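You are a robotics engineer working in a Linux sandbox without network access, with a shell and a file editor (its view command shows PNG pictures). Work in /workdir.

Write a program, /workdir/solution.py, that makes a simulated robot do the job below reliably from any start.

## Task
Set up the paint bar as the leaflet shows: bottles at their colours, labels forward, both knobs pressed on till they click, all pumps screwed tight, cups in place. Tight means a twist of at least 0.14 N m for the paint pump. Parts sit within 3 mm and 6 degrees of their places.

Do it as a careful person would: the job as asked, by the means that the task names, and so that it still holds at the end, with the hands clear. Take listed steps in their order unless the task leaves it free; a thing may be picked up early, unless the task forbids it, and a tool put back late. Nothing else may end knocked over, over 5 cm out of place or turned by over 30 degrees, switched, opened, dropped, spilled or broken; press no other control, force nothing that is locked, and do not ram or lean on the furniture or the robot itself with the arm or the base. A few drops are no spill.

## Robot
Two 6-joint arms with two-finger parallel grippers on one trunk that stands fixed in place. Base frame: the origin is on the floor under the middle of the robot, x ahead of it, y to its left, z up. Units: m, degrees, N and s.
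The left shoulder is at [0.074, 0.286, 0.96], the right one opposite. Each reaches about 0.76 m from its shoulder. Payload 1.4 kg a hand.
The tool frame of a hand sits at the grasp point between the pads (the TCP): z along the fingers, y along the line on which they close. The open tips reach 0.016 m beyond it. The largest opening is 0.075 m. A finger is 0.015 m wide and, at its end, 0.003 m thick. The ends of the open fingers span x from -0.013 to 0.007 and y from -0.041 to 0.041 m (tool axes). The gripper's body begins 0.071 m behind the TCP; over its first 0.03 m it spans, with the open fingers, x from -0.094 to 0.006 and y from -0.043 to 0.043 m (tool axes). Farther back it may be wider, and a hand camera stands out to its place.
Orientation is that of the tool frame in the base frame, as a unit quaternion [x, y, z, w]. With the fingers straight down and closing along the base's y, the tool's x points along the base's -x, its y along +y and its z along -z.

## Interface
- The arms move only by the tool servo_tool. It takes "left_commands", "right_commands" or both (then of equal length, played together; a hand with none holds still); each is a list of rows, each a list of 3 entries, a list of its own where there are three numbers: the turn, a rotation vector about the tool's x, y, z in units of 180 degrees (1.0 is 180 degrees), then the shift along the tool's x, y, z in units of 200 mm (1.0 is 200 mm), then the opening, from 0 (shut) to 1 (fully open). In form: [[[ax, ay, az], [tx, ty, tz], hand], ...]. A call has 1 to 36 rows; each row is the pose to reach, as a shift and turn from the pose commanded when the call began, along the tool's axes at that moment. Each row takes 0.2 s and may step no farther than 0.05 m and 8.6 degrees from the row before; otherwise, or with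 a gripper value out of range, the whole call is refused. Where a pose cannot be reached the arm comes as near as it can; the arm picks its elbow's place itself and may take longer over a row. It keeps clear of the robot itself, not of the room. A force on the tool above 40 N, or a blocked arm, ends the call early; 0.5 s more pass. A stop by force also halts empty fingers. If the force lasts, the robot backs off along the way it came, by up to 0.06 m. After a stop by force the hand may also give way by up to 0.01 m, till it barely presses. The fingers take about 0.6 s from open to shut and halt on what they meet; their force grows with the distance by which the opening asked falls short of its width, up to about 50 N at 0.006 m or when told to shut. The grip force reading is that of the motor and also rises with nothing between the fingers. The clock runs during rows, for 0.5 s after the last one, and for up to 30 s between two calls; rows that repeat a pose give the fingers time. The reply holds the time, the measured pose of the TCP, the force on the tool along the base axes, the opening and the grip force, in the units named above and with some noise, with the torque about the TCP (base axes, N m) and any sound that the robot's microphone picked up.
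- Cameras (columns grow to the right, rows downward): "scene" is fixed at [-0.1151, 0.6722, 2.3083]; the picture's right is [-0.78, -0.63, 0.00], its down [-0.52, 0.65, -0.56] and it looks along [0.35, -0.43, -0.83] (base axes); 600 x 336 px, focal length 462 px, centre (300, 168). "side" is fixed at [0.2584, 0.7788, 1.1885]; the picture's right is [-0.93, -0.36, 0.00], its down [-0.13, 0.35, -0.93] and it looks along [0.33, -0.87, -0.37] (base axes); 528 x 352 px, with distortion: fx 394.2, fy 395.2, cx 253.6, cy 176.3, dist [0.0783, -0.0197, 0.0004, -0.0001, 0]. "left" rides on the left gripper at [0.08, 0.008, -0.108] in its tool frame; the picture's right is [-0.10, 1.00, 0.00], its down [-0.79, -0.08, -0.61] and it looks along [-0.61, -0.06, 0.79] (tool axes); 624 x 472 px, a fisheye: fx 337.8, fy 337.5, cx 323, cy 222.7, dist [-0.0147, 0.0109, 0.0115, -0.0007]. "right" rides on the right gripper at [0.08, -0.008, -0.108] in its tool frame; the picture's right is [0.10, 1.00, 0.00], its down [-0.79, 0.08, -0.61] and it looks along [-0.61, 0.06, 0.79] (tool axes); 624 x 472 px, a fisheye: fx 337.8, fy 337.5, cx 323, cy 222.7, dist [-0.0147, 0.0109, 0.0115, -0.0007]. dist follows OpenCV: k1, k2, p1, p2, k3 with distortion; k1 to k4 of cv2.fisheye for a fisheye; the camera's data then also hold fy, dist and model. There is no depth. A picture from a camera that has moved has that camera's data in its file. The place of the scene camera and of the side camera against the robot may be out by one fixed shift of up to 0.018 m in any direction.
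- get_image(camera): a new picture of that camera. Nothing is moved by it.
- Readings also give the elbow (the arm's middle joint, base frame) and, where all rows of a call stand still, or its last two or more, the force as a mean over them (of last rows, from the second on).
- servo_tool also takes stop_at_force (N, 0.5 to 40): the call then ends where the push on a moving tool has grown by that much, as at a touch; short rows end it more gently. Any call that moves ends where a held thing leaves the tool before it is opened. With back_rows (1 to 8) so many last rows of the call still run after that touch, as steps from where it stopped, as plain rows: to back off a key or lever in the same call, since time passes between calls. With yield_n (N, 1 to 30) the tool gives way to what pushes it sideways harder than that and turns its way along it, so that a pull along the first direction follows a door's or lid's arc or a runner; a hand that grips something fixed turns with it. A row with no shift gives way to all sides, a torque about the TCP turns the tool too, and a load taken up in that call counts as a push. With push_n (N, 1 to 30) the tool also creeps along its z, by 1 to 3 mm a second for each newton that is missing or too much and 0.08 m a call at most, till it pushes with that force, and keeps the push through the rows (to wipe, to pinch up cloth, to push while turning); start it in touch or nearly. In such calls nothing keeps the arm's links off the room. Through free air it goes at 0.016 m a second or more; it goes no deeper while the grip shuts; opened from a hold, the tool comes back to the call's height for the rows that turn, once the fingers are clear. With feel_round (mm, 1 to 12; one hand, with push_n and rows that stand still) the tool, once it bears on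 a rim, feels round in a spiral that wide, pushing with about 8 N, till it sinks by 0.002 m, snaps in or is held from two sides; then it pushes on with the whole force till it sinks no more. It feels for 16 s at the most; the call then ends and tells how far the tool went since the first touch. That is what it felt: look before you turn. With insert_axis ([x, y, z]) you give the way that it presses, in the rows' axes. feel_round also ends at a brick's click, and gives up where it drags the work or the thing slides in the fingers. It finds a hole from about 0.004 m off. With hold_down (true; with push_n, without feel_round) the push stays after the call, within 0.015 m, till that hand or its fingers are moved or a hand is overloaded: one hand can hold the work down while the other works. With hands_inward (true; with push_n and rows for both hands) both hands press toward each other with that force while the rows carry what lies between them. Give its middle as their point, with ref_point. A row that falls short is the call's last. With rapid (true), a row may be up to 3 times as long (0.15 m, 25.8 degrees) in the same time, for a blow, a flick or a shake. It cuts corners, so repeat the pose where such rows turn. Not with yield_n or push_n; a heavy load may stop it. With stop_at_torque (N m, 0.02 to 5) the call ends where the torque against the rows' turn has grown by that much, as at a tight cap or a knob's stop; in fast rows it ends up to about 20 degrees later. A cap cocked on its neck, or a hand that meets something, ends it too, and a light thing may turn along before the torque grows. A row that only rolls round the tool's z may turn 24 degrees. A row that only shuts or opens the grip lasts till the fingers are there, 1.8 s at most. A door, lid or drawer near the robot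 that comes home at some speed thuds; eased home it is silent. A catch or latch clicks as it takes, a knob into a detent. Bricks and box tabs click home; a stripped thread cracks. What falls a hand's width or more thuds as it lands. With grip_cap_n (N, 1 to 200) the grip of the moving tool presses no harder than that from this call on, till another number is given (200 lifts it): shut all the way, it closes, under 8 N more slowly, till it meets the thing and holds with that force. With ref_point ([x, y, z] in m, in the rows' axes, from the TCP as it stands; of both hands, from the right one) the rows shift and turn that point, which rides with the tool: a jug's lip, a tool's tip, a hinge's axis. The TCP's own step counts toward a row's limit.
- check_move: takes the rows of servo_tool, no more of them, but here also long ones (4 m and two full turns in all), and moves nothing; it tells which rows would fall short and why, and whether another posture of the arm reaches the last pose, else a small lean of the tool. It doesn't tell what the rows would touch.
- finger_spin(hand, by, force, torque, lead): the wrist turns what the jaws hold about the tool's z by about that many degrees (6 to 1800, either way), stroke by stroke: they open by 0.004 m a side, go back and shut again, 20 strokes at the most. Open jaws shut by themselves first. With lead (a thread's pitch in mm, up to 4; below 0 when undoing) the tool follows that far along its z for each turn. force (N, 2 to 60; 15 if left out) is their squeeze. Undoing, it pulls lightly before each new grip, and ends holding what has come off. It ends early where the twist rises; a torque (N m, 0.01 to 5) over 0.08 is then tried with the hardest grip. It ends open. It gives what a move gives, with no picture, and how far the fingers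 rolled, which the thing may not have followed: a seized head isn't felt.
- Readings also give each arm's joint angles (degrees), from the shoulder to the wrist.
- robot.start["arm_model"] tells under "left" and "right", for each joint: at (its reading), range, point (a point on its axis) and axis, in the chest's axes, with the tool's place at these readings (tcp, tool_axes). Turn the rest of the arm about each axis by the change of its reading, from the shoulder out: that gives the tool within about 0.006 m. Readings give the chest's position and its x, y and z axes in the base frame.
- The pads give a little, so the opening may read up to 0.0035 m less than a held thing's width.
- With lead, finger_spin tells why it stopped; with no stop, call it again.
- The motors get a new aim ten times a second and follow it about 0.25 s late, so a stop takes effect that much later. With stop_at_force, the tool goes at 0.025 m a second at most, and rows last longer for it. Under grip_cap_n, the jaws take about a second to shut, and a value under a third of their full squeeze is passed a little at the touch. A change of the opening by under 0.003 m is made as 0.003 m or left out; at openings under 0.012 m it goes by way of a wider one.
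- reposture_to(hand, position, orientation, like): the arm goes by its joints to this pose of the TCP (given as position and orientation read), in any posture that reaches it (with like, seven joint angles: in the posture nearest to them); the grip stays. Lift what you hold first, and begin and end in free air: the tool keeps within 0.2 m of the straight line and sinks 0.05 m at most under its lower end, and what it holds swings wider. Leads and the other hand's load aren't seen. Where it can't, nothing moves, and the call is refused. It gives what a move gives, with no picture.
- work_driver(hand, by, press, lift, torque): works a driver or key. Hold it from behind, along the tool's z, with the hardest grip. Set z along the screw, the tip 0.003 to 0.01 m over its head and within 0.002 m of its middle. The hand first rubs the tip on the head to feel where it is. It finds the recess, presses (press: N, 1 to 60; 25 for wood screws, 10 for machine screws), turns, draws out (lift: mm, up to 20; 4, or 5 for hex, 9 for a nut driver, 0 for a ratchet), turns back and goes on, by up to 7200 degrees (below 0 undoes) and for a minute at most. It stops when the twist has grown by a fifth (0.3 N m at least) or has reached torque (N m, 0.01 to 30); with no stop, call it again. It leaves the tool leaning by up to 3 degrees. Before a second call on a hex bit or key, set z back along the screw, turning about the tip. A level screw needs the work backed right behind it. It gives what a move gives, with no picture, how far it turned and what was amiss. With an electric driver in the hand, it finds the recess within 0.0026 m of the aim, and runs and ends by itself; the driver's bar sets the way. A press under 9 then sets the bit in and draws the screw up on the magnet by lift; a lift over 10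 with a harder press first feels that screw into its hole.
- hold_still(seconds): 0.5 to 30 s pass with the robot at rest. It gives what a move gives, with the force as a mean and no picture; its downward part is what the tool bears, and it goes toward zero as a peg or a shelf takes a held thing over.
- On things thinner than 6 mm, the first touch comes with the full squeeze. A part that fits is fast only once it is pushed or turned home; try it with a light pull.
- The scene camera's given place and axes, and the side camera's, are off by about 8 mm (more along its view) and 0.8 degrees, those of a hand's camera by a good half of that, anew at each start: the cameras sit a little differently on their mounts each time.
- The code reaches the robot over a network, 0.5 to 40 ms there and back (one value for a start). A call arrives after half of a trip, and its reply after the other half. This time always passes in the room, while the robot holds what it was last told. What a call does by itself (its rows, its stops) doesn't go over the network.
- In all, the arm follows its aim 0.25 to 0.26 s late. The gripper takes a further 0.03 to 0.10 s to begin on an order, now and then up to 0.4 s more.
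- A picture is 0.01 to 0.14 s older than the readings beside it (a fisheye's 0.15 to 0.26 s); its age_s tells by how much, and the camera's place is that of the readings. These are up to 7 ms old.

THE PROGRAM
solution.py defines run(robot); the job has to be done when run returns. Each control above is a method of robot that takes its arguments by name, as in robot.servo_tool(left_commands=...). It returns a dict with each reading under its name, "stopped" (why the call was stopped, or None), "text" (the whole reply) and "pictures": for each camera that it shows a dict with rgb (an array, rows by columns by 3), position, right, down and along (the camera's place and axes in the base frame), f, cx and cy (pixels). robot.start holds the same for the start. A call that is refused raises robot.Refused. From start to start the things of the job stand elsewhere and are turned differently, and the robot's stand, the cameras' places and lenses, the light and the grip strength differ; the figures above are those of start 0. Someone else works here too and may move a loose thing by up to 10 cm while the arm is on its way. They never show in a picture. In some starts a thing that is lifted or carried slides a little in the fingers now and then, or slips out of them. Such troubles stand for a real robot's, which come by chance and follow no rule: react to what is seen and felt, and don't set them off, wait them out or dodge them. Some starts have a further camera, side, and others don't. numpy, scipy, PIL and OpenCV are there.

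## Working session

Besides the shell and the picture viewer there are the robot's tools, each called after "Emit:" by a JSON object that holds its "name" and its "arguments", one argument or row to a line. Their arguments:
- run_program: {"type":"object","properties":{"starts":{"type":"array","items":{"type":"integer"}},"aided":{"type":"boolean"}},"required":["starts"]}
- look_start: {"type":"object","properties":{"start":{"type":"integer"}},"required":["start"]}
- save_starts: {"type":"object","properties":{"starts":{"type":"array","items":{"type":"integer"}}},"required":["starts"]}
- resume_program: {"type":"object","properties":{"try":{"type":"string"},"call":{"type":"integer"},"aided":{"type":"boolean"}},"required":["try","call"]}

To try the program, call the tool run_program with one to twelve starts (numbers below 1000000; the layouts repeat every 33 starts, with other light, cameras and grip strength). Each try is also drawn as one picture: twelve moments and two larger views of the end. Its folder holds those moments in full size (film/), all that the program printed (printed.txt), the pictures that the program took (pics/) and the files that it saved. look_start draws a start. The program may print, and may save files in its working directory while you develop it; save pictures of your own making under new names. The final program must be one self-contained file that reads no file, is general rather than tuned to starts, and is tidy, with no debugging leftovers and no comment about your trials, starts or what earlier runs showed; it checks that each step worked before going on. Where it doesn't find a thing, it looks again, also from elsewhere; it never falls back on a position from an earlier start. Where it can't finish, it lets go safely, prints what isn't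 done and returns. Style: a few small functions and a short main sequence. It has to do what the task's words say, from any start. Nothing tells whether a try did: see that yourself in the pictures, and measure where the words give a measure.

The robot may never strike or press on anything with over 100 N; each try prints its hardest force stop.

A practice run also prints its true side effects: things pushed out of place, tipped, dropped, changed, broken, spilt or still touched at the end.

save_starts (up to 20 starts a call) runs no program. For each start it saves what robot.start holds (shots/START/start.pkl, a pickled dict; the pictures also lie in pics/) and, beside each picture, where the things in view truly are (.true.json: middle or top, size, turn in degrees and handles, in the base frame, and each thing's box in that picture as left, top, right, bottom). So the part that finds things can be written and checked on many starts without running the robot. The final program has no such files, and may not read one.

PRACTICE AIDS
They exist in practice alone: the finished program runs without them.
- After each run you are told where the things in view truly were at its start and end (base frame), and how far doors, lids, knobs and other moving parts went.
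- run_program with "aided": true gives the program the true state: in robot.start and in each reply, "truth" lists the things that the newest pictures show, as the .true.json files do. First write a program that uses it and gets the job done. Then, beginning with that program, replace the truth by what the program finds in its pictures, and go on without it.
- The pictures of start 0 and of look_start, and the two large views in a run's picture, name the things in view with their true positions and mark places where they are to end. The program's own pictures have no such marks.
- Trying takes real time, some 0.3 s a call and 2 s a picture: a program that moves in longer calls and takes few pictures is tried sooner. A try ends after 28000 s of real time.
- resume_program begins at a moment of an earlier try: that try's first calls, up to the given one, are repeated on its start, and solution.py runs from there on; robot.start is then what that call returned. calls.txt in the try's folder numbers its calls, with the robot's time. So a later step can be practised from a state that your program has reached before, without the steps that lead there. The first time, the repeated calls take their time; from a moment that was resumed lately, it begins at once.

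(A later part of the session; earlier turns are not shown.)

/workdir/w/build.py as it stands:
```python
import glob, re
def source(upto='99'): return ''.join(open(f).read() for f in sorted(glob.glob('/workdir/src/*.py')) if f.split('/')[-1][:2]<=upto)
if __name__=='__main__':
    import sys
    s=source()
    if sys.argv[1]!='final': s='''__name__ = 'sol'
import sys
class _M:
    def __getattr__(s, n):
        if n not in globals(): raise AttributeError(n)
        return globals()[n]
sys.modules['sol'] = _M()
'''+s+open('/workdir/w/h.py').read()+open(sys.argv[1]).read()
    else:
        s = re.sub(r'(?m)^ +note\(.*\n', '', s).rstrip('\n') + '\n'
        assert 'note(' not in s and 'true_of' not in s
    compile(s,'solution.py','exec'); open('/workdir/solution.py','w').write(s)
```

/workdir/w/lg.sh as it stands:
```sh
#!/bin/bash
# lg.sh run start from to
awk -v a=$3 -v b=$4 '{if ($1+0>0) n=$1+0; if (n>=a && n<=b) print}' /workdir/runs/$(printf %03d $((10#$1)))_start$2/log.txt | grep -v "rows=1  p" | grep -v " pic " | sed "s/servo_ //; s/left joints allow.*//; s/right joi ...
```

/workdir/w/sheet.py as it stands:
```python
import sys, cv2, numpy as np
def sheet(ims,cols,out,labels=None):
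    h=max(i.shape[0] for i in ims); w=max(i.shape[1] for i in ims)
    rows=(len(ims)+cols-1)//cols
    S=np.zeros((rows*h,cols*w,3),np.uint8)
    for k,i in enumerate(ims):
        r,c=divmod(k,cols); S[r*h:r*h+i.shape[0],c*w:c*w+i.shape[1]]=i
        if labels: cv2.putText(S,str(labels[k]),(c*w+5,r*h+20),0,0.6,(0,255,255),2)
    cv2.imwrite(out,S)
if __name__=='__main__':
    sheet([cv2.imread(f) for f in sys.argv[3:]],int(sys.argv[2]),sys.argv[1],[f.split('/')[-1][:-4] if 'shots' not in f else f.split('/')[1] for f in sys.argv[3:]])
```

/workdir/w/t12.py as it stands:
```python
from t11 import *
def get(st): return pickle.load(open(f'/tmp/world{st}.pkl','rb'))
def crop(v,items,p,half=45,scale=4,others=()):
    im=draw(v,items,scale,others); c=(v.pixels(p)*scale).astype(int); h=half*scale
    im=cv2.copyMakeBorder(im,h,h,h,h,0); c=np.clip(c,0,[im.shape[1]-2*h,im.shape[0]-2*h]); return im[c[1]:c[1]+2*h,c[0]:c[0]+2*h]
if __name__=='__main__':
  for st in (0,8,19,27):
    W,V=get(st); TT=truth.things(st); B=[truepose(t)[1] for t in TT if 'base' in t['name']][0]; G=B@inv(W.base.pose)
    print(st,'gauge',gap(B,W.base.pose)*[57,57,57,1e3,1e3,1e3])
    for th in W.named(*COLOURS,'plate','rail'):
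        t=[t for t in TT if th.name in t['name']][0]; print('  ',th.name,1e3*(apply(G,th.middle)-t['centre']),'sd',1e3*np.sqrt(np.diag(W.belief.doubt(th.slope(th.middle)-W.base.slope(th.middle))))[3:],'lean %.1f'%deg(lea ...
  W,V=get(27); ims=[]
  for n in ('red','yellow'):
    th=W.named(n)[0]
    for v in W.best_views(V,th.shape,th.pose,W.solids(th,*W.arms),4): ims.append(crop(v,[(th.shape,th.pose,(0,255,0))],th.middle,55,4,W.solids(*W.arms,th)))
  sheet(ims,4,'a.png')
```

```bash
cd /workdir/w; W=170 bash lg.sh 31 124 1408 1416 | tail -14; echo ...; W=170 bash lg.sh 31 124 1446 1460 | tail -22; ls ../runs/031_start124/*.pkl | xargs -n1 basename | tr '\n' ' '; cat sv.py; cat dry.py | head -40
```

```text
1408 t=1975.5 l rows=1 {'grip_cap_n': 5} p=[369.2 441.4 789.8] F=[0.7, 0.1, 0.4] w=36.5 stops so far: 2
1409 t=1976.9 l rows=4 p=[369.1 440.5 819.2] F=[1.1, -0.4, -0.6] w=36.5 stops so far: 2 err=[-0.2 -0.9 -0.6] 0.4 
# look 1411 l cup 0.53/27(1)
# width 36.5 None
1412 t=1981.2 l rows=9 p=[453.6 335.1 819.8] F=[-0.7, -0.3, 0.1] w=36.5 stops so far: 2 err=[-0.7 -1.3 -0.1] 0.2 
1413 t=1983.4 l rows=9 p=[384.4 214.9 832.2] F=[1.1, 0.5, 0.2] w=26.2 stopped in row 9 (left hand): the held thing left the tool; the comman stops so far: 2 err=[-2.4 0.7
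# SETBACK the left arm was stopped in row 9 (left hand): the held thing left the tool; the commanded pose is now the measured one | take_stop < play < follow < _f < trave
# [trouble1413] call 1413 t=1983 cpu=154
# look 1415 l cup 0.00/30!(0) whi 0.57/21(2) pla 0.25/14!(2) rai 0.59/33(2) pum 0.42/63(2)
...
1447 t=2012.7 r rows=4 p=[ 266.3 -473. 1028.2] F=[1.4, -0.6, -0.6] w=74.9 stops so far: 2 err=[-0.5 0.6 -1.8] 0.4 
# missing []
1448 t=2016.1 l rows=6 p=[363.4 147.4 837.4] F=[-0.7, -1.1, -0.9] w=0.0 stops so far: 2 err=[-0.2 -0.7 -1.8] 0.3 
1449 t=2017.9 l rows=6 p=[349.5 79.6 840.3] F=[-0.4, 1.7, -0.7] w=0.0 stops so far: 2 err=[1. 0. 2.7] 0.5 
1450 t=2019.4 l rows=5 p=[378.4 38.5 830.4] F=[-0.8, 0.7, -0.4] w=0.0 stops so far: 2 err=[-1.2 0.6 -0.6] 0.2 
# look 1452 l bas 0.61/169(1) cup 0.33/31!(9) blu 0.32/39!(2) red 0.65/38(3) yel 0.24/12!(1) whi 0.41/20(0) pla 0.69/20(1) rai 0.52/108(0) cup 0.69/22(2) cup 0.56/12(0) k
1453 t=2026.1 r rows=25 p=[ 354.8 -109.8 980. ] F=[1.5, 0.1, 0.4] w=74.9 stops so far: 2 err=[ 0.8 -1.2 -1.2] 0.3 
1454 t=2027.0 l rows=2 p=[379.4 36.2 825.5] F=[-0.2, -0.1, -0.3] w=0.0 stops so far: 2 err=[ 0.7 0. -0.4] 0.2 
# look 1456 l bas 0.60/169(0) cup 0.08/32!(2) blu 0.27/38!(2) red 0.70/37(2) yel 0.31/12!(1) whi 0.46/20(1) pla 0.65/16(1) rai 0.47/106(0) cup 0.65/22(1) cup 0.59/12(0) k
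# look 1458 r bas 0.59/113(2) cup 0.10/29!(1) blu 0.76/8(0) cup 0.71/17(1) pum 0.51/54(0) pum 0.52/66(3)
# SETBACK the cup is not to be seen over its seat | line_up < lower_in < insert < install
# [trouble1458] call 1458 t=2029 cpu=157
1459 t=2029.9 l rows=1 {'grip_cap_n': 200} p=[379.5 36.5 825.4] F=[0.0, 0.8, 0.4] w=38.1 stops so far: 2
1460 t=2031.5 l rows=5 p=[351.8 25.8 852.2] F=[0.6, 0.2, 0.3] w=38.1 stops so far: 2 err=[-0.4 -1.5 -1.3] 0.5 
ck_blue3.pkl ck_cup12.pkl ck_cup13.pkl ck_cup14.pkl ck_cup15.pkl ck_end.pkl ck_knob5.pkl ck_knob6.pkl ck_plate4.pkl ck_pump10.pkl ck_pump7.pkl ck_pump8.pkl ck_pump9.pkl ck_rail11.pkl ck_red2.pkl ck_survey.pkl ck_trouble1413.pkl ck_trouble1458.pkl ck_trouble1611.pkl ck_trouble1718.pkl ck_trouble1818.pkl ck_trouble1916.pkl ck_trouble2022.pkl ck_trouble211.pkl ck_trouble2122.pkl ck_trouble2224.pkl ck_white0.pkl ck_yellow1.pkl fr.pkl v_100.pkl v_1014.pkl v_1017.pkl v_1035.pkl v_1039.pkl v_1056.pkl v_1059.pkl v_1075.pkl v_1079.pkl v_109.pkl v_1095.pkl v_1099.pkl v_111.pkl v_1118.pkl v_1122.pkl v_1126.pkl v_1130.pkl v_1135.pkl v_1139.pkl v_1145.pkl v_1147.pkl v_115.pkl v_1150.pkl v_1152.pkl v_1158.pkl v_1160.pkl v_1171.pkl v_1173.pkl v_1177.pkl v_1183.pkl v_1187.pkl v_120.pkl v_1204.pkl v_1208.pkl v_123.pkl v_1230.pkl v_1234.pkl v_1250.pkl v_1253.pkl v_1274.pkl v_1278.pkl v_1286.pkl v_1291.pkl v_1297.pkl v_1299.pkl v_130.pkl v_1302.pkl v_1304.pkl v_1313.pkl v_1315.pkl v_1319.pkl v_1326.pkl v_1330.pkl v_1336.pkl v_1342.pkl v_1346.pkl v_1348.pkl v_1355.pkl v_1357.pkl v_136.pkl v_1361.pkl v_1366.pkl v_1370.pkl v_1375.pkl v_1380.pkl v_1384.pkl v_1386.pkl v_1392.pkl v_1394.pkl v_1398.pkl v_140.pkl v_1403.pkl v_1406.pkl v_1411.pkl v_1415.pkl v_1419.pkl v_142.pkl v_1452.pkl v_1456.pkl v_1458.pkl v_146.pkl v_1462.pkl v_148.pkl v_151.pkl v_153.pkl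 v_1576.pkl v_1579.pkl v_1585.pkl v_1590.pkl v_1596.pkl v_1598.pkl v_1605.pkl v_1607.pkl v_1611.pkl v_163.pkl v_165.pkl v_169.pkl v_174.pkl v_177.pkl v_181.pkl v_189.pkl v_194.pkl v_197.pkl v_199.pkl v_203.pkl v_205.pkl v_209.pkl v_211.pkl v_213.pkl v_2279.pkl v_2283.pkl v_2290.pkl v_2296.pkl v_2302.pkl v_2306.pkl v_2310.pkl v_2315.pkl v_2321.pkl v_2326.pkl v_2328.pkl v_2332.pkl v_2334.pkl v_2350.pkl v_2352.pkl v_2356.pkl v_247.pkl v_253.pkl v_257.pkl v_261.pkl v_266.pkl v_271.pkl v_276.pkl v_278.pkl v_282.pkl v_284.pkl v_295.pkl v_297.pkl v_301.pkl v_307.pkl v_311.pkl v_316.pkl v_326.pkl v_330.pkl v_332.pkl v_341.pkl v_343.pkl v_347.pkl v_353.pkl v_357.pkl v_364.pkl v_368.pkl v_374.pkl v_376.pkl v_380.pkl v_382.pkl v_386.pkl v_388.pkl v_399.pkl v_401.pkl v_405.pkl v_410.pkl v_414.pkl v_417.pkl v_422.pkl v_426.pkl v_430.pkl v_432.pkl v_448.pkl v_450.pkl v_454.pkl v_459.pkl v_463.pkl v_477.pkl v_481.pkl v_484.pkl v_489.pkl v_494.pkl v_500.pkl v_503.pkl v_507.pkl v_511.pkl v_517.pkl v_522.pkl v_528.pkl v_530.pkl v_537.pkl v_539.pkl v_543.pkl v_549.pkl v_55.pkl v_553.pkl v_563.pkl v_569.pkl v_572.pkl v_577.pkl v_582.pkl v_587.pkl v_589.pkl v_59.pkl v_592.pkl v_594.pkl v_601.pkl v_603.pkl v_609.pkl v_611.pkl v_615.pkl v_621.pkl v_624.pkl v_643.pkl v_646.pkl v_665.pkl v_669.pkl v_686.pkl v_690.pkl v_70.pkl v_712.pkl v_716.pkl v_720.pkl v_725.pkl v_728.pkl v_733.pkl v_735.pkl v_738.pkl v_740.pkl v_746.pkl v_748.pkl v_75.pkl v_751.pkl v_753.pkl v_773.pkl v_775.pkl v_779.pkl v_785.pkl v_789.pkl v_79.pkl v_805.pkl v_809.pkl v_824.pkl v_828.pkl v_84.pkl v_848.pkl v_851.pkl v_866.pkl v_870.pkl v_884.pkl v_888.pkl v_89.pkl v_904.pkl v_907.pkl v_911.pkl v_924.pkl v_929.pkl v_93.pkl v_933.pkl v_938.pkl v_943.pkl v_948.pkl v_95.pkl v_950.pkl v_953.pkl v_955.pkl v_958.pkl v_960.pkl v_967.pkl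 v_969.pkl v_98.pkl v_980.pkl v_982.pkl v_986.pkl v_994.pkl v_998.pkl # sv.py run start calls... : overlay of belief on looks ; call:name crops round a thing
from vis import *
def getview(run,st,n):
    v=View.__new__(View); v.rgb,v.free,v.dist,v.focal,v.middle,v.table,v.camera,things,state,scr,v.tool,v.width=pickle.load(open(f'/workdir/runs/{int(run):03d}_start{st}/v_{n}.pkl','rb'))
    v.screens=[(Balls(*b),np.eye(4)) for b in scr]; v.things=things; v.before=pickle.loads(state); return v
def show(v,name=None,scale=1.5,half=80):
    S=[(KINDS[n].shape,T) for n,T in v.things if 'tray' not in n and n!='leaflet']
    if name: scale=450/(2*half)
    im=draw(v,[(s,T,(0,255,0)) for s,T in S],scale,S+v.screens)
    if name:
        c=min((apply(T,KINDS[n].shape.centre) for n,T in v.things if n==name),key=lambda p:norm(v.pixels(p)-(312,200))+300*norm(p-v.camera[:3,3])); c=(v.pixels(c)*scale).astype(int); h=225
        im=cv2.copyMakeBorder(im,h,h,h,h,0); c=np.clip(c,0,[im.shape[1]-2*h,im.shape[0]-2*h]); im=im[c[1]:c[1]+2*h,c[0]:c[0]+2*h]
    return im
if __name__=='__main__':
    ims=[]; run,st=sys.argv[1:3]; labels=[]
    for a in sys.argv[3:]:
        if '/' in a: run,st=a.split('/'); continue
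        n,*r=a.split(':'); ims.append(show(getview(run,st,n),r[0] if r else None,1.1,int(r[1]) if len(r)>1 else 80)); labels.append(f'{st}.{n}')
    sheet(ims,3 if ims[0].shape[1]==450 else 2,'/workdir/w/a.png',labels)
# kinematic dry run, no pictures
from t12 import *
import vis
class Dry:
    Refused=KeyboardInterrupt
    def __init__(s,W): s.W=W; s.t=0; s.n=0; s.st={a.side:[forward(a.side,a.joints.q),a.width] for a in W.arms}; s.width=None; s.twist=0
    def reply(s):
        r={'stopped':None}
        for k,(T,w) in s.st.items(): r.update({k+'_position':T[:3,3],k+'_orientation':Rotation.from_matrix(T[:3,:3]).as_quat(),k+'_width':w,k+'_contact_force':[0,0,0],k+'_ft_torque':[0,0,s.twist],k+'_grasp_force':0,'heard':'snap'})
        return r
    def servo_tool(s,**k):
        for side in SIDES:
            if rows:=k.get(side+'_commands'):
                assert len(rows)<=36; P=np.array([np.eye(4)]+[pose(Rotation.from_rotvec(np.pi*np.array(r[0])).as_matrix(),0.2*np.array(r[1])) for r in rows]); g=gap(P[:-1],P[1:])
                assert norm(g[:,:3],axis=1).max()<rad(8.6) and norm(g[:,3:],axis=1).max()<0.05,(deg(norm(g[:,:3],axis=1).max()),norm(g[:,3:],axis=1).max())
                s.st[side]=[s.st[side][0]@P[-1],rows[-1][2]*WIDEST or s.width]; s.t+=0.5+0.2*len(rows); s.n+=1
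        return s.reply()
vis.STIFFNESS=vis.STIFFNESS*1e3; vis.SLACK=vis.SLACK*1e-3; vis.SLACK_GAIN=vis.SLACK_GAIN*0; vis.true_of=lambda *a:0; vis.note=lambda *a:0
HOOK=[]
def dry(st):
    W=get(st)[0] if isinstance(st,int) else ck(*st); R=Dry(W)
    W.setbacks=0; W.tried=[]
    for a in W.arms: a.stops=np.zeros((0,6)); a.heard=[]; a.robot=R; a.order,a.slack,a.trim=a.joints.q,np.zeros(6),np.zeros(6)
    for t in W.things: t.kind=KINDS[t.name]; t.shape=t.kind.shape; t.missed=False; t.fast=False
    def look(arm,*things):
        R.t+=0.7
        for t in things:
            if t.name in FACES: t.signs=np.eye(len(t.signs))[0]*2
        return list(things)
    W.look=look; return W,R
_reach=reach_for
def reach_for(world,plan,thing):
    plan.arm.robot.width=plan.grip['width']; OUT.append('%s:%s%.1f/t%d/w%d'%(thing.name[:2],plan.arm.side[0],plan.cost,deg(np.arccos(-(thing.pose@plan.grip['pose'])[2,2])),1e3*plan.grip['width'])); _reach(world,plan,thing)
vis.reach_for=reach_for; OUT=[]
_turn=turn_once
def turn_once(world,pump):
    z=pump.local[2,3]; _turn(world,pump); OUT[-1]='(%s%d)'%(OUT[-1][3],round((z-pump.local[2,3])/PITCH*360)); pump.fast=pump.local[2,3]<0.1447-0.0058
vis.turn_once=turn_once
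if __name__=='__main__':
    for st in sys.argv[1:]:
```

View /workdir/runs/031_start124/film.png

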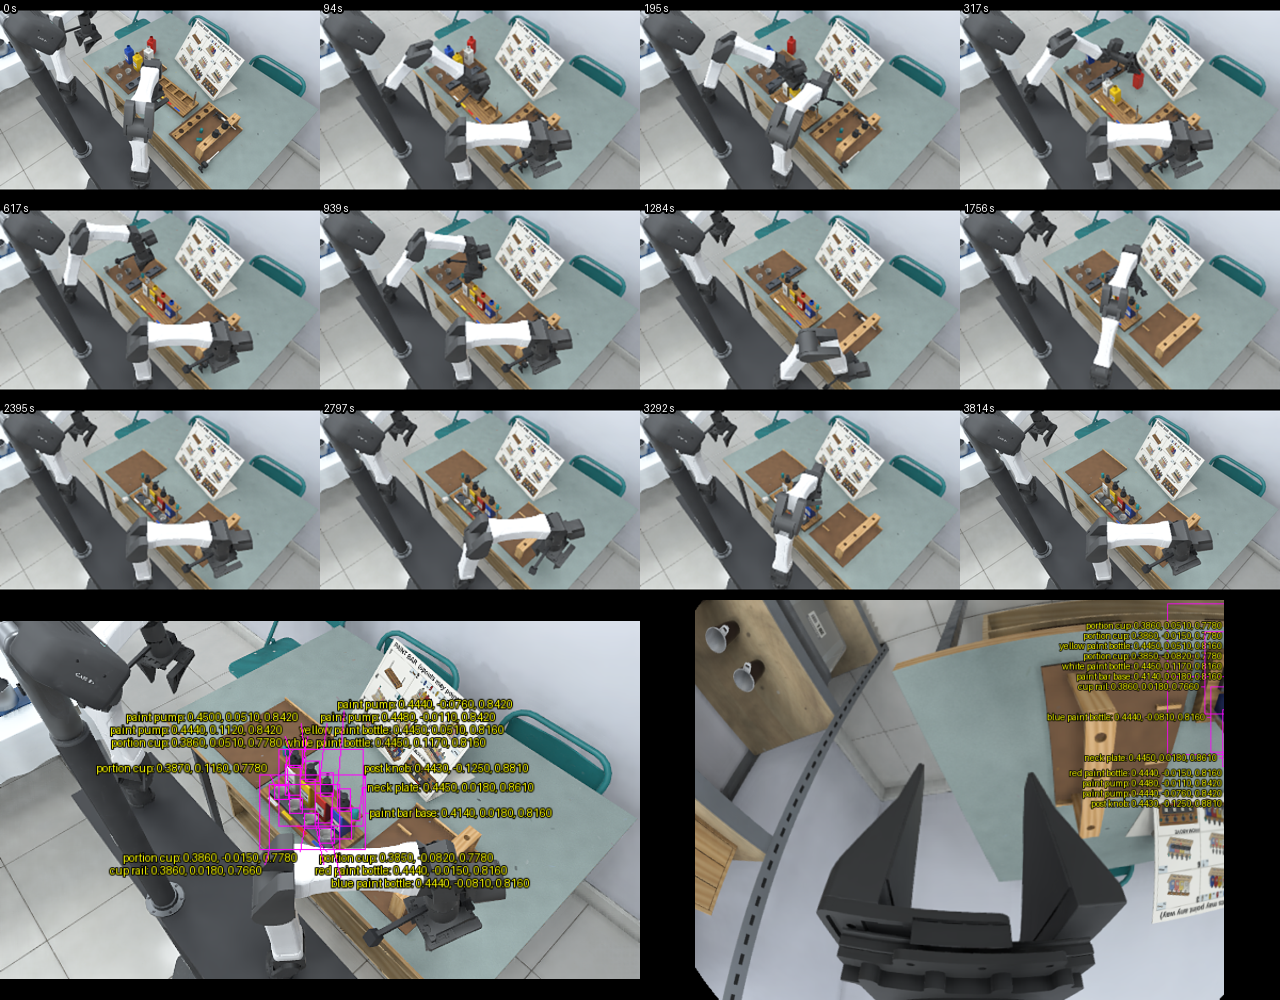

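```bash
cd /workdir/w; cat rs.py; echo ----; cat vis.py | head -50; echo ----; cat spy.py 2>/dev/null | head -90 || ls; awk '$1>=1413 && $1<=1419' ../runs/031_start124/log.txt | grep -v '^#' | cut -c1-150; ls ../runs/031_start124 | grep -v '^v_' | tr '\n' ' '
```

```text
# rebuild the views of the survey that follows a checkpoint
from vis import *
import glob,json
def views_after(W,run,st,a,b):
    V=[]
    fs=sorted(glob.glob(f'/workdir/runs/{int(run):03d}_start{st}/pics/*.png'),key=lambda s:int(s.split('/')[-1].split('_')[0]))
    for f in fs:
        n,side=f.split('/')[-1][:-4].split('_')
        if not a<int(n)<=b or side not in SIDES: continue
        p=json.load(open(f[:-3]+'json')); p['rgb']=cv2.imread(f)[...,::-1]; arm=W.arms[side=='right']; q0=arm.joints.q
        arm.joints.stand_at(inverse(side,read_camera(p)@inv(arm.mount))); arm.width=WIDEST; v=arm.snap(p); v.screens=[(Balls(*W.other(arm).balls(posture(W.other(arm),*SURVEY[-1]))),np.eye(4))]; v.n=int(n); V.append(v)
    return V
def fresh(run,st,tag):
    W=ck(run,st,tag); W.tried=[]; [setattr(a,"stops",np.zeros((0,6))) for a in W.arms]
    for t in W.known: t.kind=KINDS[t.name]; t.shape=t.kind.shape
    return W
if __name__=='__main__':
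    W=fresh(18,6,'trouble1826'); V=views_after(W,18,6,1826,1879); print([v.n for v in V]); W.recall(V,[W.base]); W.recall(V)
    print(W.base.pose[:3,3],[ (t.name,t.pose[:3,3]) for t in W.named('rack','right tray')])
    kind=KINDS['pump']; spots=np.stack(grid(np.arange(W.edge,0.85,0.005),np.arange(-0.77,0.6,0.005)),1)
    for tw in W.named('pump'): spots=spots[norm(spots-tw.pose[:2,3],axis=1)>0.022]
    for rests in kind.rests:
        for T in hunches(V,kind,rests,spots,5):
            e,T2,_=W.weigh(V,'pump',T); print(T[:3,3],T[:3,2],'%.1f'%e,W.vacant(PUMP,T,0.008))
def picno(run,st,n):
    """pics-folder number of the last picture taken up to log call n"""
    import re
    ns=[int(l.split()[0]) for l in open(f'/workdir/runs/{int(run):03d}_start{st}/log.txt',errors='ignore') if re.match(r'\d+ pic',l)]
    fs=sorted(k for f in glob.glob(f'/workdir/runs/{int(run):03d}_start{st}/pics/*.png') if (k:=int(f.split('/')[-1].split('_')[0])))
    k=sum(x<=n for x in ns); return fs[k-1] if k else 0
def views_between(W,run,st,a,b): return views_after(W,run,st,picno(run,st,a),picno(run,st,b))
----
import sys,pickle,os
os.environ.setdefault('OMP_NUM_THREADS','1')
sys.path.insert(0,'/workdir/w')
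import build; exec(build.source())
from sheet import sheet
np.set_printoptions(suppress=True,linewidth=170,precision=2)
def picpose(p): return pose(np.array([p['right'],p['down'],p['along']]).T,p['position'])
def toolpose(r,s): return pose(Rotation.from_quat(r[s+'_orientation']).as_matrix(),r[s+'_position'])
def draw(view,items,scale=2,others=(),im=None):
    if im is None: im=cv2.resize(view.rgb[...,::-1],None,fx=scale,fy=scale,interpolation=cv2.INTER_CUBIC)
    for shape,T,col in items:
        px,n,pa,_=view.outline(shape,T,[o for o in others if o[1] is not T])
        for p,d in zip(px,n):
            t=d[::-1]*[1,-1]*1.2; a,b=(((p+k*t+0.5)*scale-0.5)*16 for k in(1,-1))
            cv2.line(im,tuple(a.astype(int).tolist()),tuple(b.astype(int).tolist()),col,1,cv2.LINE_AA,4)
    return im
def tablecolour(rgb):
    x=rgb.reshape(-1,3)[::7].astype(float)+1; c=np.log(x); a=c[:,0]-c[:,1]; b=c[:,2]-c[:,1]
    g=np.log(rgb[395:465,260:360].reshape(-1,3).mean(0)+1); a0,b0=g[0]-g[1],g[2]-g[1]
    m=(abs(a-a0+0.11)<0.06)&(abs(b-b0+0.03)<0.08)&(x[:,1]>70)
    return np.median(x[m],0)
def truepose(t):
    n=t['name']; y=rad(t['yaw']); c=t['centre']
    if 'base' in n: return BASE,at(c[0],c[1],0.74,y)
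    if 'bottle' in n and t['tilt']==0: return BOTTLES[n.split()[0]],at(c[0],c[1],c[2]-0.068,y)
    if 'rail' in n: return RAIL,at(c[0],c[1],c[2]-0.008,y)
    if 'plate' in n: return PLATE,at(c[0],c[1],c[2]-0.004,y)
    if 'cup' in n: return CUP,at(c[0],c[1],c[2]-0.016,y)
def skew(v): return np.cross(np.eye(3),v)
def camdoubt(v,T,a=0.05,d=0.012):
    G=np.eye(6); G[3:,:3]=-skew(T[:3,3]-v.camera[:3,3]); return G@np.diag([a]*3+[d]*3)**2@G.T+np.diag([0.01]*3+[0.002]*3)**2
def mkview(l):
    s=l['cam']; v=View(l['pic'],l['r'][s+'_width'],inv(toolpose(l['r'],s))@picpose(l['pic'])); v.camera=picpose(l['pic']); v.table=tablecolour(v.rgb); return v
def refine(make,p0,obs,fixed=(),it=4,sig=2.0,prior=None):
    """obs: list of [view,T,others]; shape parameters (mm) with every view's pose free"""
    names=[k for k in p0 if k not in fixed]; p=dict(p0)
    for _ in range(it):
        S=make(**p); A=np.eye(len(names))/sig**2; b=np.array([p0[k]-p[k] for k in names])/sig**2; rs=[]
        Ss=[make(**{**p,k:p[k]+1e-3}) for k in names]
        for o in obs:
            v,T,oth=o; D=np.diag(prior or [0.01]*3+[0.002]*3)**2; f=fit(v,S,T,D,oth); o[1]=T=f.pose
            px,n,pa,J=v.outline(S,T,oth)
            if len(px)<20: continue
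            off,m=v.edges_near(px,n,pa,3); w=m*np.exp(-off**2/2/0.9**2); k=w.argmax(1); r=off[np.arange(len(k)),k]; w=w.max(1)
            Q=[]
            for S2 in Ss:
                p2=v.outline(S2,T,oth)[0]
                if len(p2)!=len(px): break
                Q.append(((p2-px)*n).sum(1)/1e-3)
            else:
----
1413 t=1983.4 servo_ l rows=9  p=[384.4 214.9 832.2] F=[1.1, 0.5, 0.2] M=[-0.01, 0.0, 0.02] w=26.2 stopped in row 9 (left hand): the held thing left t
1414 t=1984.2 servo_ l rows=1  p=[384.4 214.5 832.4] F=[-0.4, 0.3, -0.4] M=[0.01, 0.03, 0.0] w=14.1  stops so far: 2
1415 pic left
1416 t=1985.0 servo_ l rows=1  p=[384.6 215.2 832.4] F=[-0.5, -0.5, -0.1] M=[0.0, 0.0, 0.01] w=0.0  stops so far: 2
1417 pic left
1418 t=1986.1 servo_ l rows=1  p=[384.5 215.2 832.4] F=[0.3, -0.6, 0.0] M=[0.01, 0.0, 0.02] w=0.0  stops so far: 2
1419 pic left
calls.txt ck_blue3.pkl ck_cup12.pkl ck_cup13.pkl ck_cup14.pkl ck_cup15.pkl ck_end.pkl ck_knob5.pkl ck_knob6.pkl ck_plate4.pkl ck_pump10.pkl ck_pump7.pkl ck_pump8.pkl ck_pump9.pkl ck_rail11.pkl ck_red2.pkl ck_survey.pkl ck_trouble1413.pkl ck_trouble1458.pkl ck_trouble1611.pkl ck_trouble1718.pkl ck_trouble1818.pkl ck_trouble1916.pkl ck_trouble2022.pkl ck_trouble211.pkl ck_trouble2122.pkl ck_trouble2224.pkl ck_white0.pkl ck_yellow1.pkl film film.png fr.pkl log.txt pics printed.txt solution.py 
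```

```bash
cd /workdir; cat src/50_finding.py src/30_views.py src/15_paints.py
```

```text
# ---------------------------------------------------------------- finding things

def probes(shape, T):
    """Points that should show the shape's paints, points round it that should not, and their weights."""
    rng, inside, outside = np.random.default_rng(0), {}, []
    for prism in (*shape.solids, *shape.marks):
        if prism.paint in (None, "steel"):
            continue
        low = max(prism.z0, prism.z1 - 0.004) if prism.crisp else prism.z0
        points = np.c_[prism.middle + 0.75 * prism.half * rng.uniform(-1, 1, (40, 2)), rng.uniform(low, prism.z1, 40)]
        for mark in shape.marks if prism.crisp else ():
            if mark.round:
                points = points[norm(points[:, :2] - mark.middle, axis=1) > mark.corner + 0.002]
        inside.setdefault(prism.paint, []).extend(points[:int(4 + 16 / len(shape.solids) ** 2 + 80 * (2 * prism.half.max() + prism.z1 - low))])
        ring = np.concatenate([prism.ring(z, 0.007) for z in (low, (low + prism.z1) / 2, prism.z1)])
        ring = rng.permutation(ring[shape.distance(ring) > 0.006]) if len(ring) else ring
        outside += [(point, PAINT[prism.paint]) for point in ring[:int(5 + 24 / len(shape.solids) ** 2 + 120 * prism.half.max())]]
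    rows = [(point, PAINT[paint], 1 / len(points) / len(inside)) for paint, points in inside.items() for point in points]
    rows += [(point, paint, -0.7 / len(outside)) for point, paint in outside]
    points, paints, weights = map(np.array, zip(*rows))
    return apply(T, points), paints, weights


def agreement(views, points, paints):
    votes, shown = np.sum([view.votes(points.astype(np.float32), paints) for view in views], 0)
    return votes / (shown + 0.3)


def distinct(poses, scores, count, shift, turn):
    """The indices of the best poses that differ from each other by this shift or turn."""
    kept, left = [], np.argsort(-scores)
    while len(left) and len(kept) < count:
        kept.append(left[0])
        same_turn = (np.einsum("nij,ij->n", poses[left, :3, :3], poses[left[0], :3, :3]) - 1) / 2 > np.cos(turn)
        left = left[~same_turn | (norm(poses[left, :3, 3] - poses[left[0], :3, 3], axis=1) > shift)]
    return kept


def perched(name, T):
    return name in PARTS and apply(T, KINDS[name].shape.skin)[:, 2].min() > TRAY_TOP + 0.0075


def slant(name, T):
    """By how many degrees a thing in about this pose may lean more or less: by more if it rests on another."""
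    return 7 if perched(name, T) or name in PARTS and 0.3 < abs(lean(T) - np.pi / 2) < 1.27 else KINDS[name].lean


def hunches(views, name, rests, spots, count, riders):
    """Poses near the spots (x, y) at which the pictures' colours suit this kind of thing and what rides on it."""
    kind, tilt = KINDS[name], slant(name, rests[0])
    points, paints, weights = map(np.concatenate, zip(probes(kind.shape, np.eye(4)), *(probes(*rider) for rider in riders[:5])))
    keys, rng = apply(rests, np.array(kind.key[0]) / 1e3), np.random.default_rng(0)
    hits = agreement(views, np.c_[spots, np.full(len(spots), keys[0, 2])], PAINT[kind.key[1]])
    seeds = spots[[k for k in np.argsort(-hits)[:kind.seeds] if hits[k] > 0.15]]
    poses = (at(*seeds.T)[:, None] @ shifted(rests, keys * (-1, -1, 0))).reshape(-1, 4, 4)
    jitter = np.r_[rad([tilt ** 2 / 6, tilt ** 2 / 6, 3 + tilt]), 0.003, 0.003, min(tilt, 3) / 2e3]
    for share, keep in ((4, 2500), (1, 6 * count), (1, 4 * count), (1, 3 * count), (1, 2 * count), (1, count)):
        if not len(poses):
            break
        scores = agreement(views, apply(poses, points[::share]), paints[::share]) @ weights[::share]
        poses = poses[np.argsort(-scores)[:keep] if share > 1 else distinct(poses, scores, keep, 0.014, rad(40))]
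        if share == 1 and keep > count:
            steps = rng.normal(size=(24, 6)) * jitter * keep / count / 4 * (np.arange(24) > 0)[:, None]
            poses = nudged(np.tile(poses, (24, 1, 1)), np.repeat(steps, len(poses), 0))
    return poses


def label_sign(view, T, others):
    """Above zero where the bottle's front shows print, below where it is plain."""
    points = apply(T, np.stack(grid(np.linspace(-0.012, 0.012, 7), [-0.024], np.linspace(0.04, 0.072, 14)), 1))
    facing, seen = -T[:3, 1] @ unit(view.camera[:3, 3] - points[0]), view.sees(points, others).reshape(7, 14).all(1)
    if facing < 0.2 or seen.sum() < 3:
        return 0.0
    light = np.log(view.colours(view.pixels(points)).mean(-1) + 10).reshape(7, 14)[seen]
    return seen.mean() * facing * np.clip(np.median(abs(light[:, 2:] - light[:, :-2]).mean(1)) / 0.06 - 1, -1, 1)


def hole_sign(view, T, others):
    """Above zero where the knob's lower end is dark in its middle, below where it is plain."""
    points = apply(T, np.concatenate([apply(turns(8), (radius, 0, -0.0145)) for radius in (0.0015, 0.0054)]))
    facing = -T[:3, 2] @ unit(view.camera[:3, 3] - points[0])
    if facing < 0.3 or not view.sees(points, others).all():
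        return 0.0
    middle, rim = np.log(view.colours(view.pixels(points))[:, 1:].mean(-1) + 3).reshape(2, 8)
    return facing ** 2 * np.clip((np.median(rim) - middle.mean()) / 0.12 - 1, -1, 1)


def corner_sign(view, T, others):
    """Above zero where the knob's lower end fills the corners of its outline better than the upper one, which is chamfered."""
    sight = unit(apply(inv(T), view.camera[:3, 3]))
    end, limb, outward, along = grid((-1, 1), (-1, 1), (-0.003, 0, 0.003), (-0.0005, 0, 0.0005))
    points = apply(T, np.outer(limb * (0.0084 + outward + along), unit(np.cross(sight, UP))) + np.outer(end * (0.0137 + outward - along), UP))
    inner, corner, outer = np.moveaxis(tint(view.colours(view.pixels(points)), view.table)[:, 0].reshape(2, 2, 3, 3).mean(-1), -1, 0)
    usable = (view.sees(points, others).reshape(2, 2, 9).all(-1) & (outer - inner > 0.25)).all(0)
    fills = np.clip((outer - corner) / np.maximum(outer - inner, 0.25), 0, 1)
    return max(1 - 2 * sight[2] ** 2, 0) * np.clip((fills[0] - fills[1]) @ usable, -0.6, 0.6) / 2


def end_sign(view, T, others):
    return (hole_sign(view, T, others) + corner_sign(view, T, others)) * min(0.22 / norm(view.camera[:3, 3] - T[:3, 3]), 1) ** 3


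def spout_signs(view, poses, others):
    """Above zero where the pump's spout shows black between lighter flanks, below where something else shows there.
    Where a pump or an arm is behind it, black tells nothing."""
    eye, line = view.camera[:3, 3], apply(poses, np.linspace((0.015, 0, 0.031), (0.025, 0, 0.031), 5))
    points = line + np.multiply.outer((0, 0.009, -0.009, 0.003, -0.003), unit(np.cross(eye - line, poses[:, None, :3, 0])))
    dark = [(PUMP, poses[0])] + [each for each in others if each[0] is PUMP or isinstance(each[0], Balls)]
    clear = unhidden(eye, (2.5 * points - 1.5 * eye).reshape(-1, 3), dark).reshape(points.shape[:-1])
    tints = tint(view.colours(view.pixels(points[:3])), view.table) - PAINT_MEAN[PAINT["black"]]
    middle, *flanks = np.clip(3.2 - 5 * tints[..., 2], 0, 1) * np.clip(2 - 10 * norm(tints[..., :2], axis=-1), 0, 1)
    blot = np.minimum(middle, (flanks * clear[1:3]).sum(0) / np.maximum(clear[1:3].sum(0), 1))
    seen = view.sees(line.reshape(-1, 3), others).reshape(middle.shape) & clear[3:].all(0)
    return (seen * (middle - 0.35 - 0.65 * blot)).mean(1) * (0.4 + abs(unit(eye - poses[0, :3, 3]) @ poses[0, :3, 2]))


def one_by_one(sign):
    return lambda view, poses, others: np.array([sign(view, T, others) for T in poses])


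# The ways round that the outline does not tell apart, and the sign that does.
SIGNS = {"knob": (pose(rot(0, [0, np.pi])), one_by_one(end_sign)), "pump": (turns(36), spout_signs),
         **dict.fromkeys(COLOURS, (turns(4), one_by_one(label_sign)))}
FACES = {"knob": (0, 0, -1), "pump": (0, 0, 1), **dict.fromkeys(COLOURS, (0, -1, 0))}


# ---------------------------------------------------------------- pictures

def hand_parts(width):
    """The corners of the hand's convex parts in the tool frame: three for each finger, then the body."""
    slices = ((0.016, -0.002, 0.003), (-0.010, -0.026, 0.007), (-0.035, -0.050, 0.017), (-0.058, -0.094, 0.024))
    rings = [[(x, y, z) for x in (back, 0.007) for y in (width / 2, width / 2 + thick)] for z, back, thick in slices]
    parts = [np.array(a + b) * [1, way, 1] for way in (1, -1) for a, b in zip(rings, rings[1:])]
    return parts + [np.stack(grid((-0.094, 0.006), (-0.048, 0, 0.048), (-0.057, -0.09, -0.13)), 1)]


class View:
    """A picture of a hand camera, with the camera's pose and a mask of what its own hand leaves free."""

    def __init__(self, picture, width, mount):
        self.rgb, self.dist = np.ascontiguousarray(picture["rgb"]), picture["dist"]
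        self.focal, self.middle = np.array([picture["f"], picture["fy"]]), np.array([picture["cx"], picture["cy"]])
        self.camera, self.table = np.eye(4), np.full(3, 140.0)
        self.free = self.voting = np.zeros(self.rgb.shape[:2], np.uint8)
        self.free[3:-3, 3:-3] = 1
        for part in hand_parts(width) if mount is not None else ():
            corners = apply(inv(mount), part)
            outline = cv2.convexHull(self.project((corners + corners[:, None]).reshape(-1, 3)).astype(np.int32))
            cv2.fillConvexPoly(self.free, outline, 0)
            cv2.polylines(self.free, [outline], True, 0, 7)

    def project(self, points):
        radius = np.hypot(points[..., 0], points[..., 1]) + 1e-9
        angle = np.minimum(np.arctan2(radius, points[..., 2]), 1.4)
        stretch = angle * np.polyval([*self.dist[::-1], 1], angle * angle) / radius
        return self.middle + self.focal * points[..., :2] * stretch[..., None]

    def pixels(self, points):
        return self.project(apply(inv(self.camera), points))

    def index(self, pixels):
        height, width = self.free.shape
        return np.clip(pixels[..., 1] + 0.5, 0, height - 1).astype(int), np.clip(pixels[..., 0] + 0.5, 0, width - 1).astype(int)

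    def shows(self, pixels):
        return self.free[self.index(pixels)] > 0

    def sees(self, points, others):
        """Which of the points the picture shows, with these shapes at these poses in the way."""
        seen = self.shows(self.pixels(points))
        seen[seen] = unhidden(self.camera[:3, 3], points[seen], others)
        return seen

    def colours(self, pixels):
        flat = pixels.reshape(len(pixels), -1, 2).astype(np.float32)
        found = cv2.remap(self.rgb, flat, None, cv2.INTER_LINEAR, borderMode=cv2.BORDER_REPLICATE)
        return found.reshape(pixels.shape[:-1] + (3,)).astype(np.float32)

    @cached_property
    def chances(self):
        """For each paint, how likely each pixel shows it (0 to 255, at half size)."""
        tints = tint(cv2.resize(self.rgb, None, fx=0.5, fy=0.5, interpolation=cv2.INTER_AREA) / np.float32(self.table), np.float32(1))
        likely = np.stack([(1 + strangeness(tints, k) / 8) ** -5.5 / PAINT_SPREAD[k].prod() for k in PAINT.values()], -1)
        return (255 * likely / (likely.sum(-1, keepdims=True) + 3)).astype(np.uint8)

    def explain(self, solids):
        """Keeps the pixels in which these shapes at these poses appear from voting."""
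        self.voting = self.free.copy()
        for shape, T in solids:
            for prism in shape.solids:
                corners = apply(inv(self.camera) @ T, np.r_[prism.ring(prism.z0, 0.001), prism.ring(prism.z1, 0.001)])
                if len(corners := corners[corners[:, 2] > 0.02]):
                    cv2.fillConvexPoly(self.voting, cv2.convexHull(self.project(corners).astype(np.int32)), 0)

    def votes(self, points, paints):
        """How well the picture agrees that the points have these paints, and whether it shows them at all."""
        rows, columns = self.index(self.pixels(points))
        shown = self.voting[rows, columns]
        return self.chances[rows // 2, columns // 2, paints] * shown / 255, shown

    def edges_near(self, pixels, normals, paints, reach):
        """The best edges across each normal: their offsets in pixels, and their merits from 0 to 1."""
        steps = np.arange(-reach - 3, reach + 4)
        line = pixels[:, None] + steps[:, None] * normals[:, None]
        sideways = np.array([-2.0, -1, 0, 1, 2])[:, None, None] * (normals[:, ::-1] * [1, -1])[:, None, None]
        colours = self.colours(line[:, None] + sideways).mean(1)
        change = norm(colours[:, 2:] - colours[:, :-2], axis=-1)
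        before, here, after = change[:, 1:-3], change[:, 2:-2], change[:, 3:-1]
        inner, outer = tint(colours[:, 1:-5], self.table), tint(colours[:, 5:-1], self.table)
        contrast = np.minimum(norm((inner - outer) * [2, 2, 1], axis=-1), 2.5 * here / (colours[:, 3:-3].mean(-1) + 25))
        merits = contrast ** 2 / (contrast ** 2 + 0.15 ** 2) * (here >= before) * (here > after) * self.shows(line[:, 3:-3])
        inside = np.minimum(strangeness(inner, paints[:, None]), strangeness(tint(colours[:, :-6], self.table), paints[:, None]))
        alike = np.exp(-norm((inner - outer)[..., :2], axis=-1) / 0.08)
        merits *= np.where(paints[:, None] < 0, 0.7, (1 - 0.5 * alike) / (1 + (inside / 14) ** 2))
        offsets = steps[3:-3] + np.clip((before - after) / (2 * (before + after - 2 * here) - 1e-6), -0.5, 0.5)
        best = np.argsort(-merits, 1)[:, :2 + reach // 4]
        return np.take_along_axis(offsets, best, 1), np.take_along_axis(merits, best, 1)

    def outline(self, shape, T, others=()):
        """The shape's visible edge points: pixels, normals, paints, and the shift along the normals for a nudge."""
        points, tangents, outwards, paints = shape.edges(apply(inv(T), self.camera[:3, 3]))
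        seen = self.sees(apply(T, points), [(shape, T), *others])
        placed = apply(T, points[seen])
        pixels = self.pixels(placed)
        slopes = (self.pixels(placed[:, None] + 1e-5 * np.eye(3)) - pixels[:, None]) / 1e-5
        along, out = (np.einsum("ni,nij->nj", v[seen] @ T[:3, :3].T, slopes) for v in (tangents, outwards))
        normals = unit(along)[:, ::-1] * [1, -1]
        normals *= np.where((normals * out).sum(1) < 0, -1, 1)[:, None]
        shifts = np.einsum("nij,nj->ni", slopes, normals)
        return pixels, normals, paints[seen], np.c_[np.cross(placed - T[:3, 3], shifts), shifts]


Fit = namedtuple("Fit", "pose information pull support count")
BLUR = 0.3


def best_step(offsets, merits, slopes, start, blur):
    """From many first guesses, the step that lays the outline on most edges."""
    tries, size = 40 if blur > 1 else 1, len(start)
    steps = start + np.random.default_rng(0).normal(size=(tries, size)) * np.linspace(0, 1.5, tries)[:, None]
    pairs = (slopes[:, :, None] * slopes[:, None]).reshape(len(slopes), -1)
    for width in np.geomspace(blur, 0.7, 9):
        near = merits * np.exp(-0.5 * ((offsets - ((steps - start) @ slopes.T)[..., None]) / width) ** 2)
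        total = near.sum(-1) + 1e-9
        weights = np.minimum(total, 1) / (2 * width ** 2)
        aims = (near * offsets).sum(-1) / total + slopes @ start
        steps = np.linalg.solve((weights @ pairs).reshape(-1, size, size) + np.eye(size), ((weights * aims) @ slopes)[..., None])[..., 0]
    best = np.argmax(near.max(-1).sum(1) - 0.5 * (steps ** 2).sum(1))
    return steps[best], near[best].max(-1), aims[best]


def fit(view, shape, guess, doubt, others=()):
    """Lays the shape's outline on the picture's edges, near a guess of the given covariance.
    The step is in units of that doubt; its last entry lets blur swell or shrink the outline."""
    values, vectors = np.linalg.eigh(doubt)
    root, step, reach = vectors * np.sqrt(np.maximum(values, 0)), np.zeros(7), 60
    while True:
        pixels, normals, paints, slopes = view.outline(shape, nudged(guess, root @ step[:6]), others)
        if len(pixels) < 8:
            return Fit(guess, np.zeros((6, 6)), np.zeros(6), 0.0, 0)
        reach = int(np.clip(3 * np.percentile(norm(slopes @ root, axis=1), 80), 3, max(reach // 2, 3)))
        offsets, merits = view.edges_near(pixels, normals, paints, reach)
        swell = np.full(len(pixels), BLUR)
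        step, hits, aims = best_step(offsets - BLUR * step[6], merits, np.c_[slopes @ root, swell], step, max(reach / 4, 1))
        if reach == 3:
            weights = hits / (0.15 + 0.012 * len(hits))
            weighted = slopes.T * weights - np.outer(slopes.T @ weights, weights) / (weights.sum() + BLUR ** -2)
            return Fit(nudged(guess, root @ step[:6]), weighted @ slopes, weighted @ aims, hits.mean(), len(hits))


# ---------------------------------------------------------------- colours

# Mean and spread of each paint against the table top: red over green, blue over green, brightness (as logs).
PAINTS = {
    "table": ((0.0, 0.0, -0.1), (0.03, 0.03, 0.22)),
    "tray": ((0.31, -0.22, -0.55), (0.045, 0.05, 0.22)),
    "wood": ((0.31, -0.33, -0.3), (0.05, 0.07, 0.32)),
    "slate": ((0.06, 0.055, -0.55), (0.035, 0.035, 0.33)),
    "cup": ((0.11, -0.02, -0.25), (0.05, 0.04, 0.25)),
    "teal": ((-0.55, 0.0, -0.6), (0.2, 0.07, 0.3)),
    "black": ((0.07, 0.03, -1.1), (0.05, 0.05, 0.35)),
    "white": ((0.1, 0.0, 0.17), (0.035, 0.035, 0.27)),
    "yellow": ((0.25, -1.4, -0.4), (0.08, 0.3, 0.35)),
    "red": ((1.05, -0.1, -0.75), (0.22, 0.1, 0.3)),
    "blue": ((-0.3, 0.66, -0.65), (0.15, 0.15, 0.3)),
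    "steel": ((0.18, -0.11, -0.42), (0.09, 0.12, 0.3)),
}
PAINT = {name: k for k, name in enumerate(PAINTS)}
PAINT_MEAN, PAINT_SPREAD = np.array(list(PAINTS.values()), np.float32).swapaxes(0, 1)


def tint(rgb, table):
    c = np.log((rgb / table + 0.1) / 1.1)
    return np.stack([c[..., 0] - c[..., 1], c[..., 2] - c[..., 1], c.mean(-1)], -1)


def strangeness(tints, paint):
    return (((tints - PAINT_MEAN[paint]) / PAINT_SPREAD[paint]) ** 2).sum(-1)


def table_colour(rgb):
    """The table top's colour, told from the rest by its hue against the grey of the hand."""
    pixels = rgb.reshape(-1, 3)[::7] + 1.0
    logs = np.log(pixels / (rgb[395:465, 260:360].mean((0, 1)) + 1))
    hues = logs[:, ::2] - logs[:, 1:2]
    match = (abs(hues - (-0.11, -0.03)) < (0.06, 0.08)).all(1) & (pixels[:, 1] > 70)
    return np.median(pixels[match] if match.any() else pixels, 0)
```

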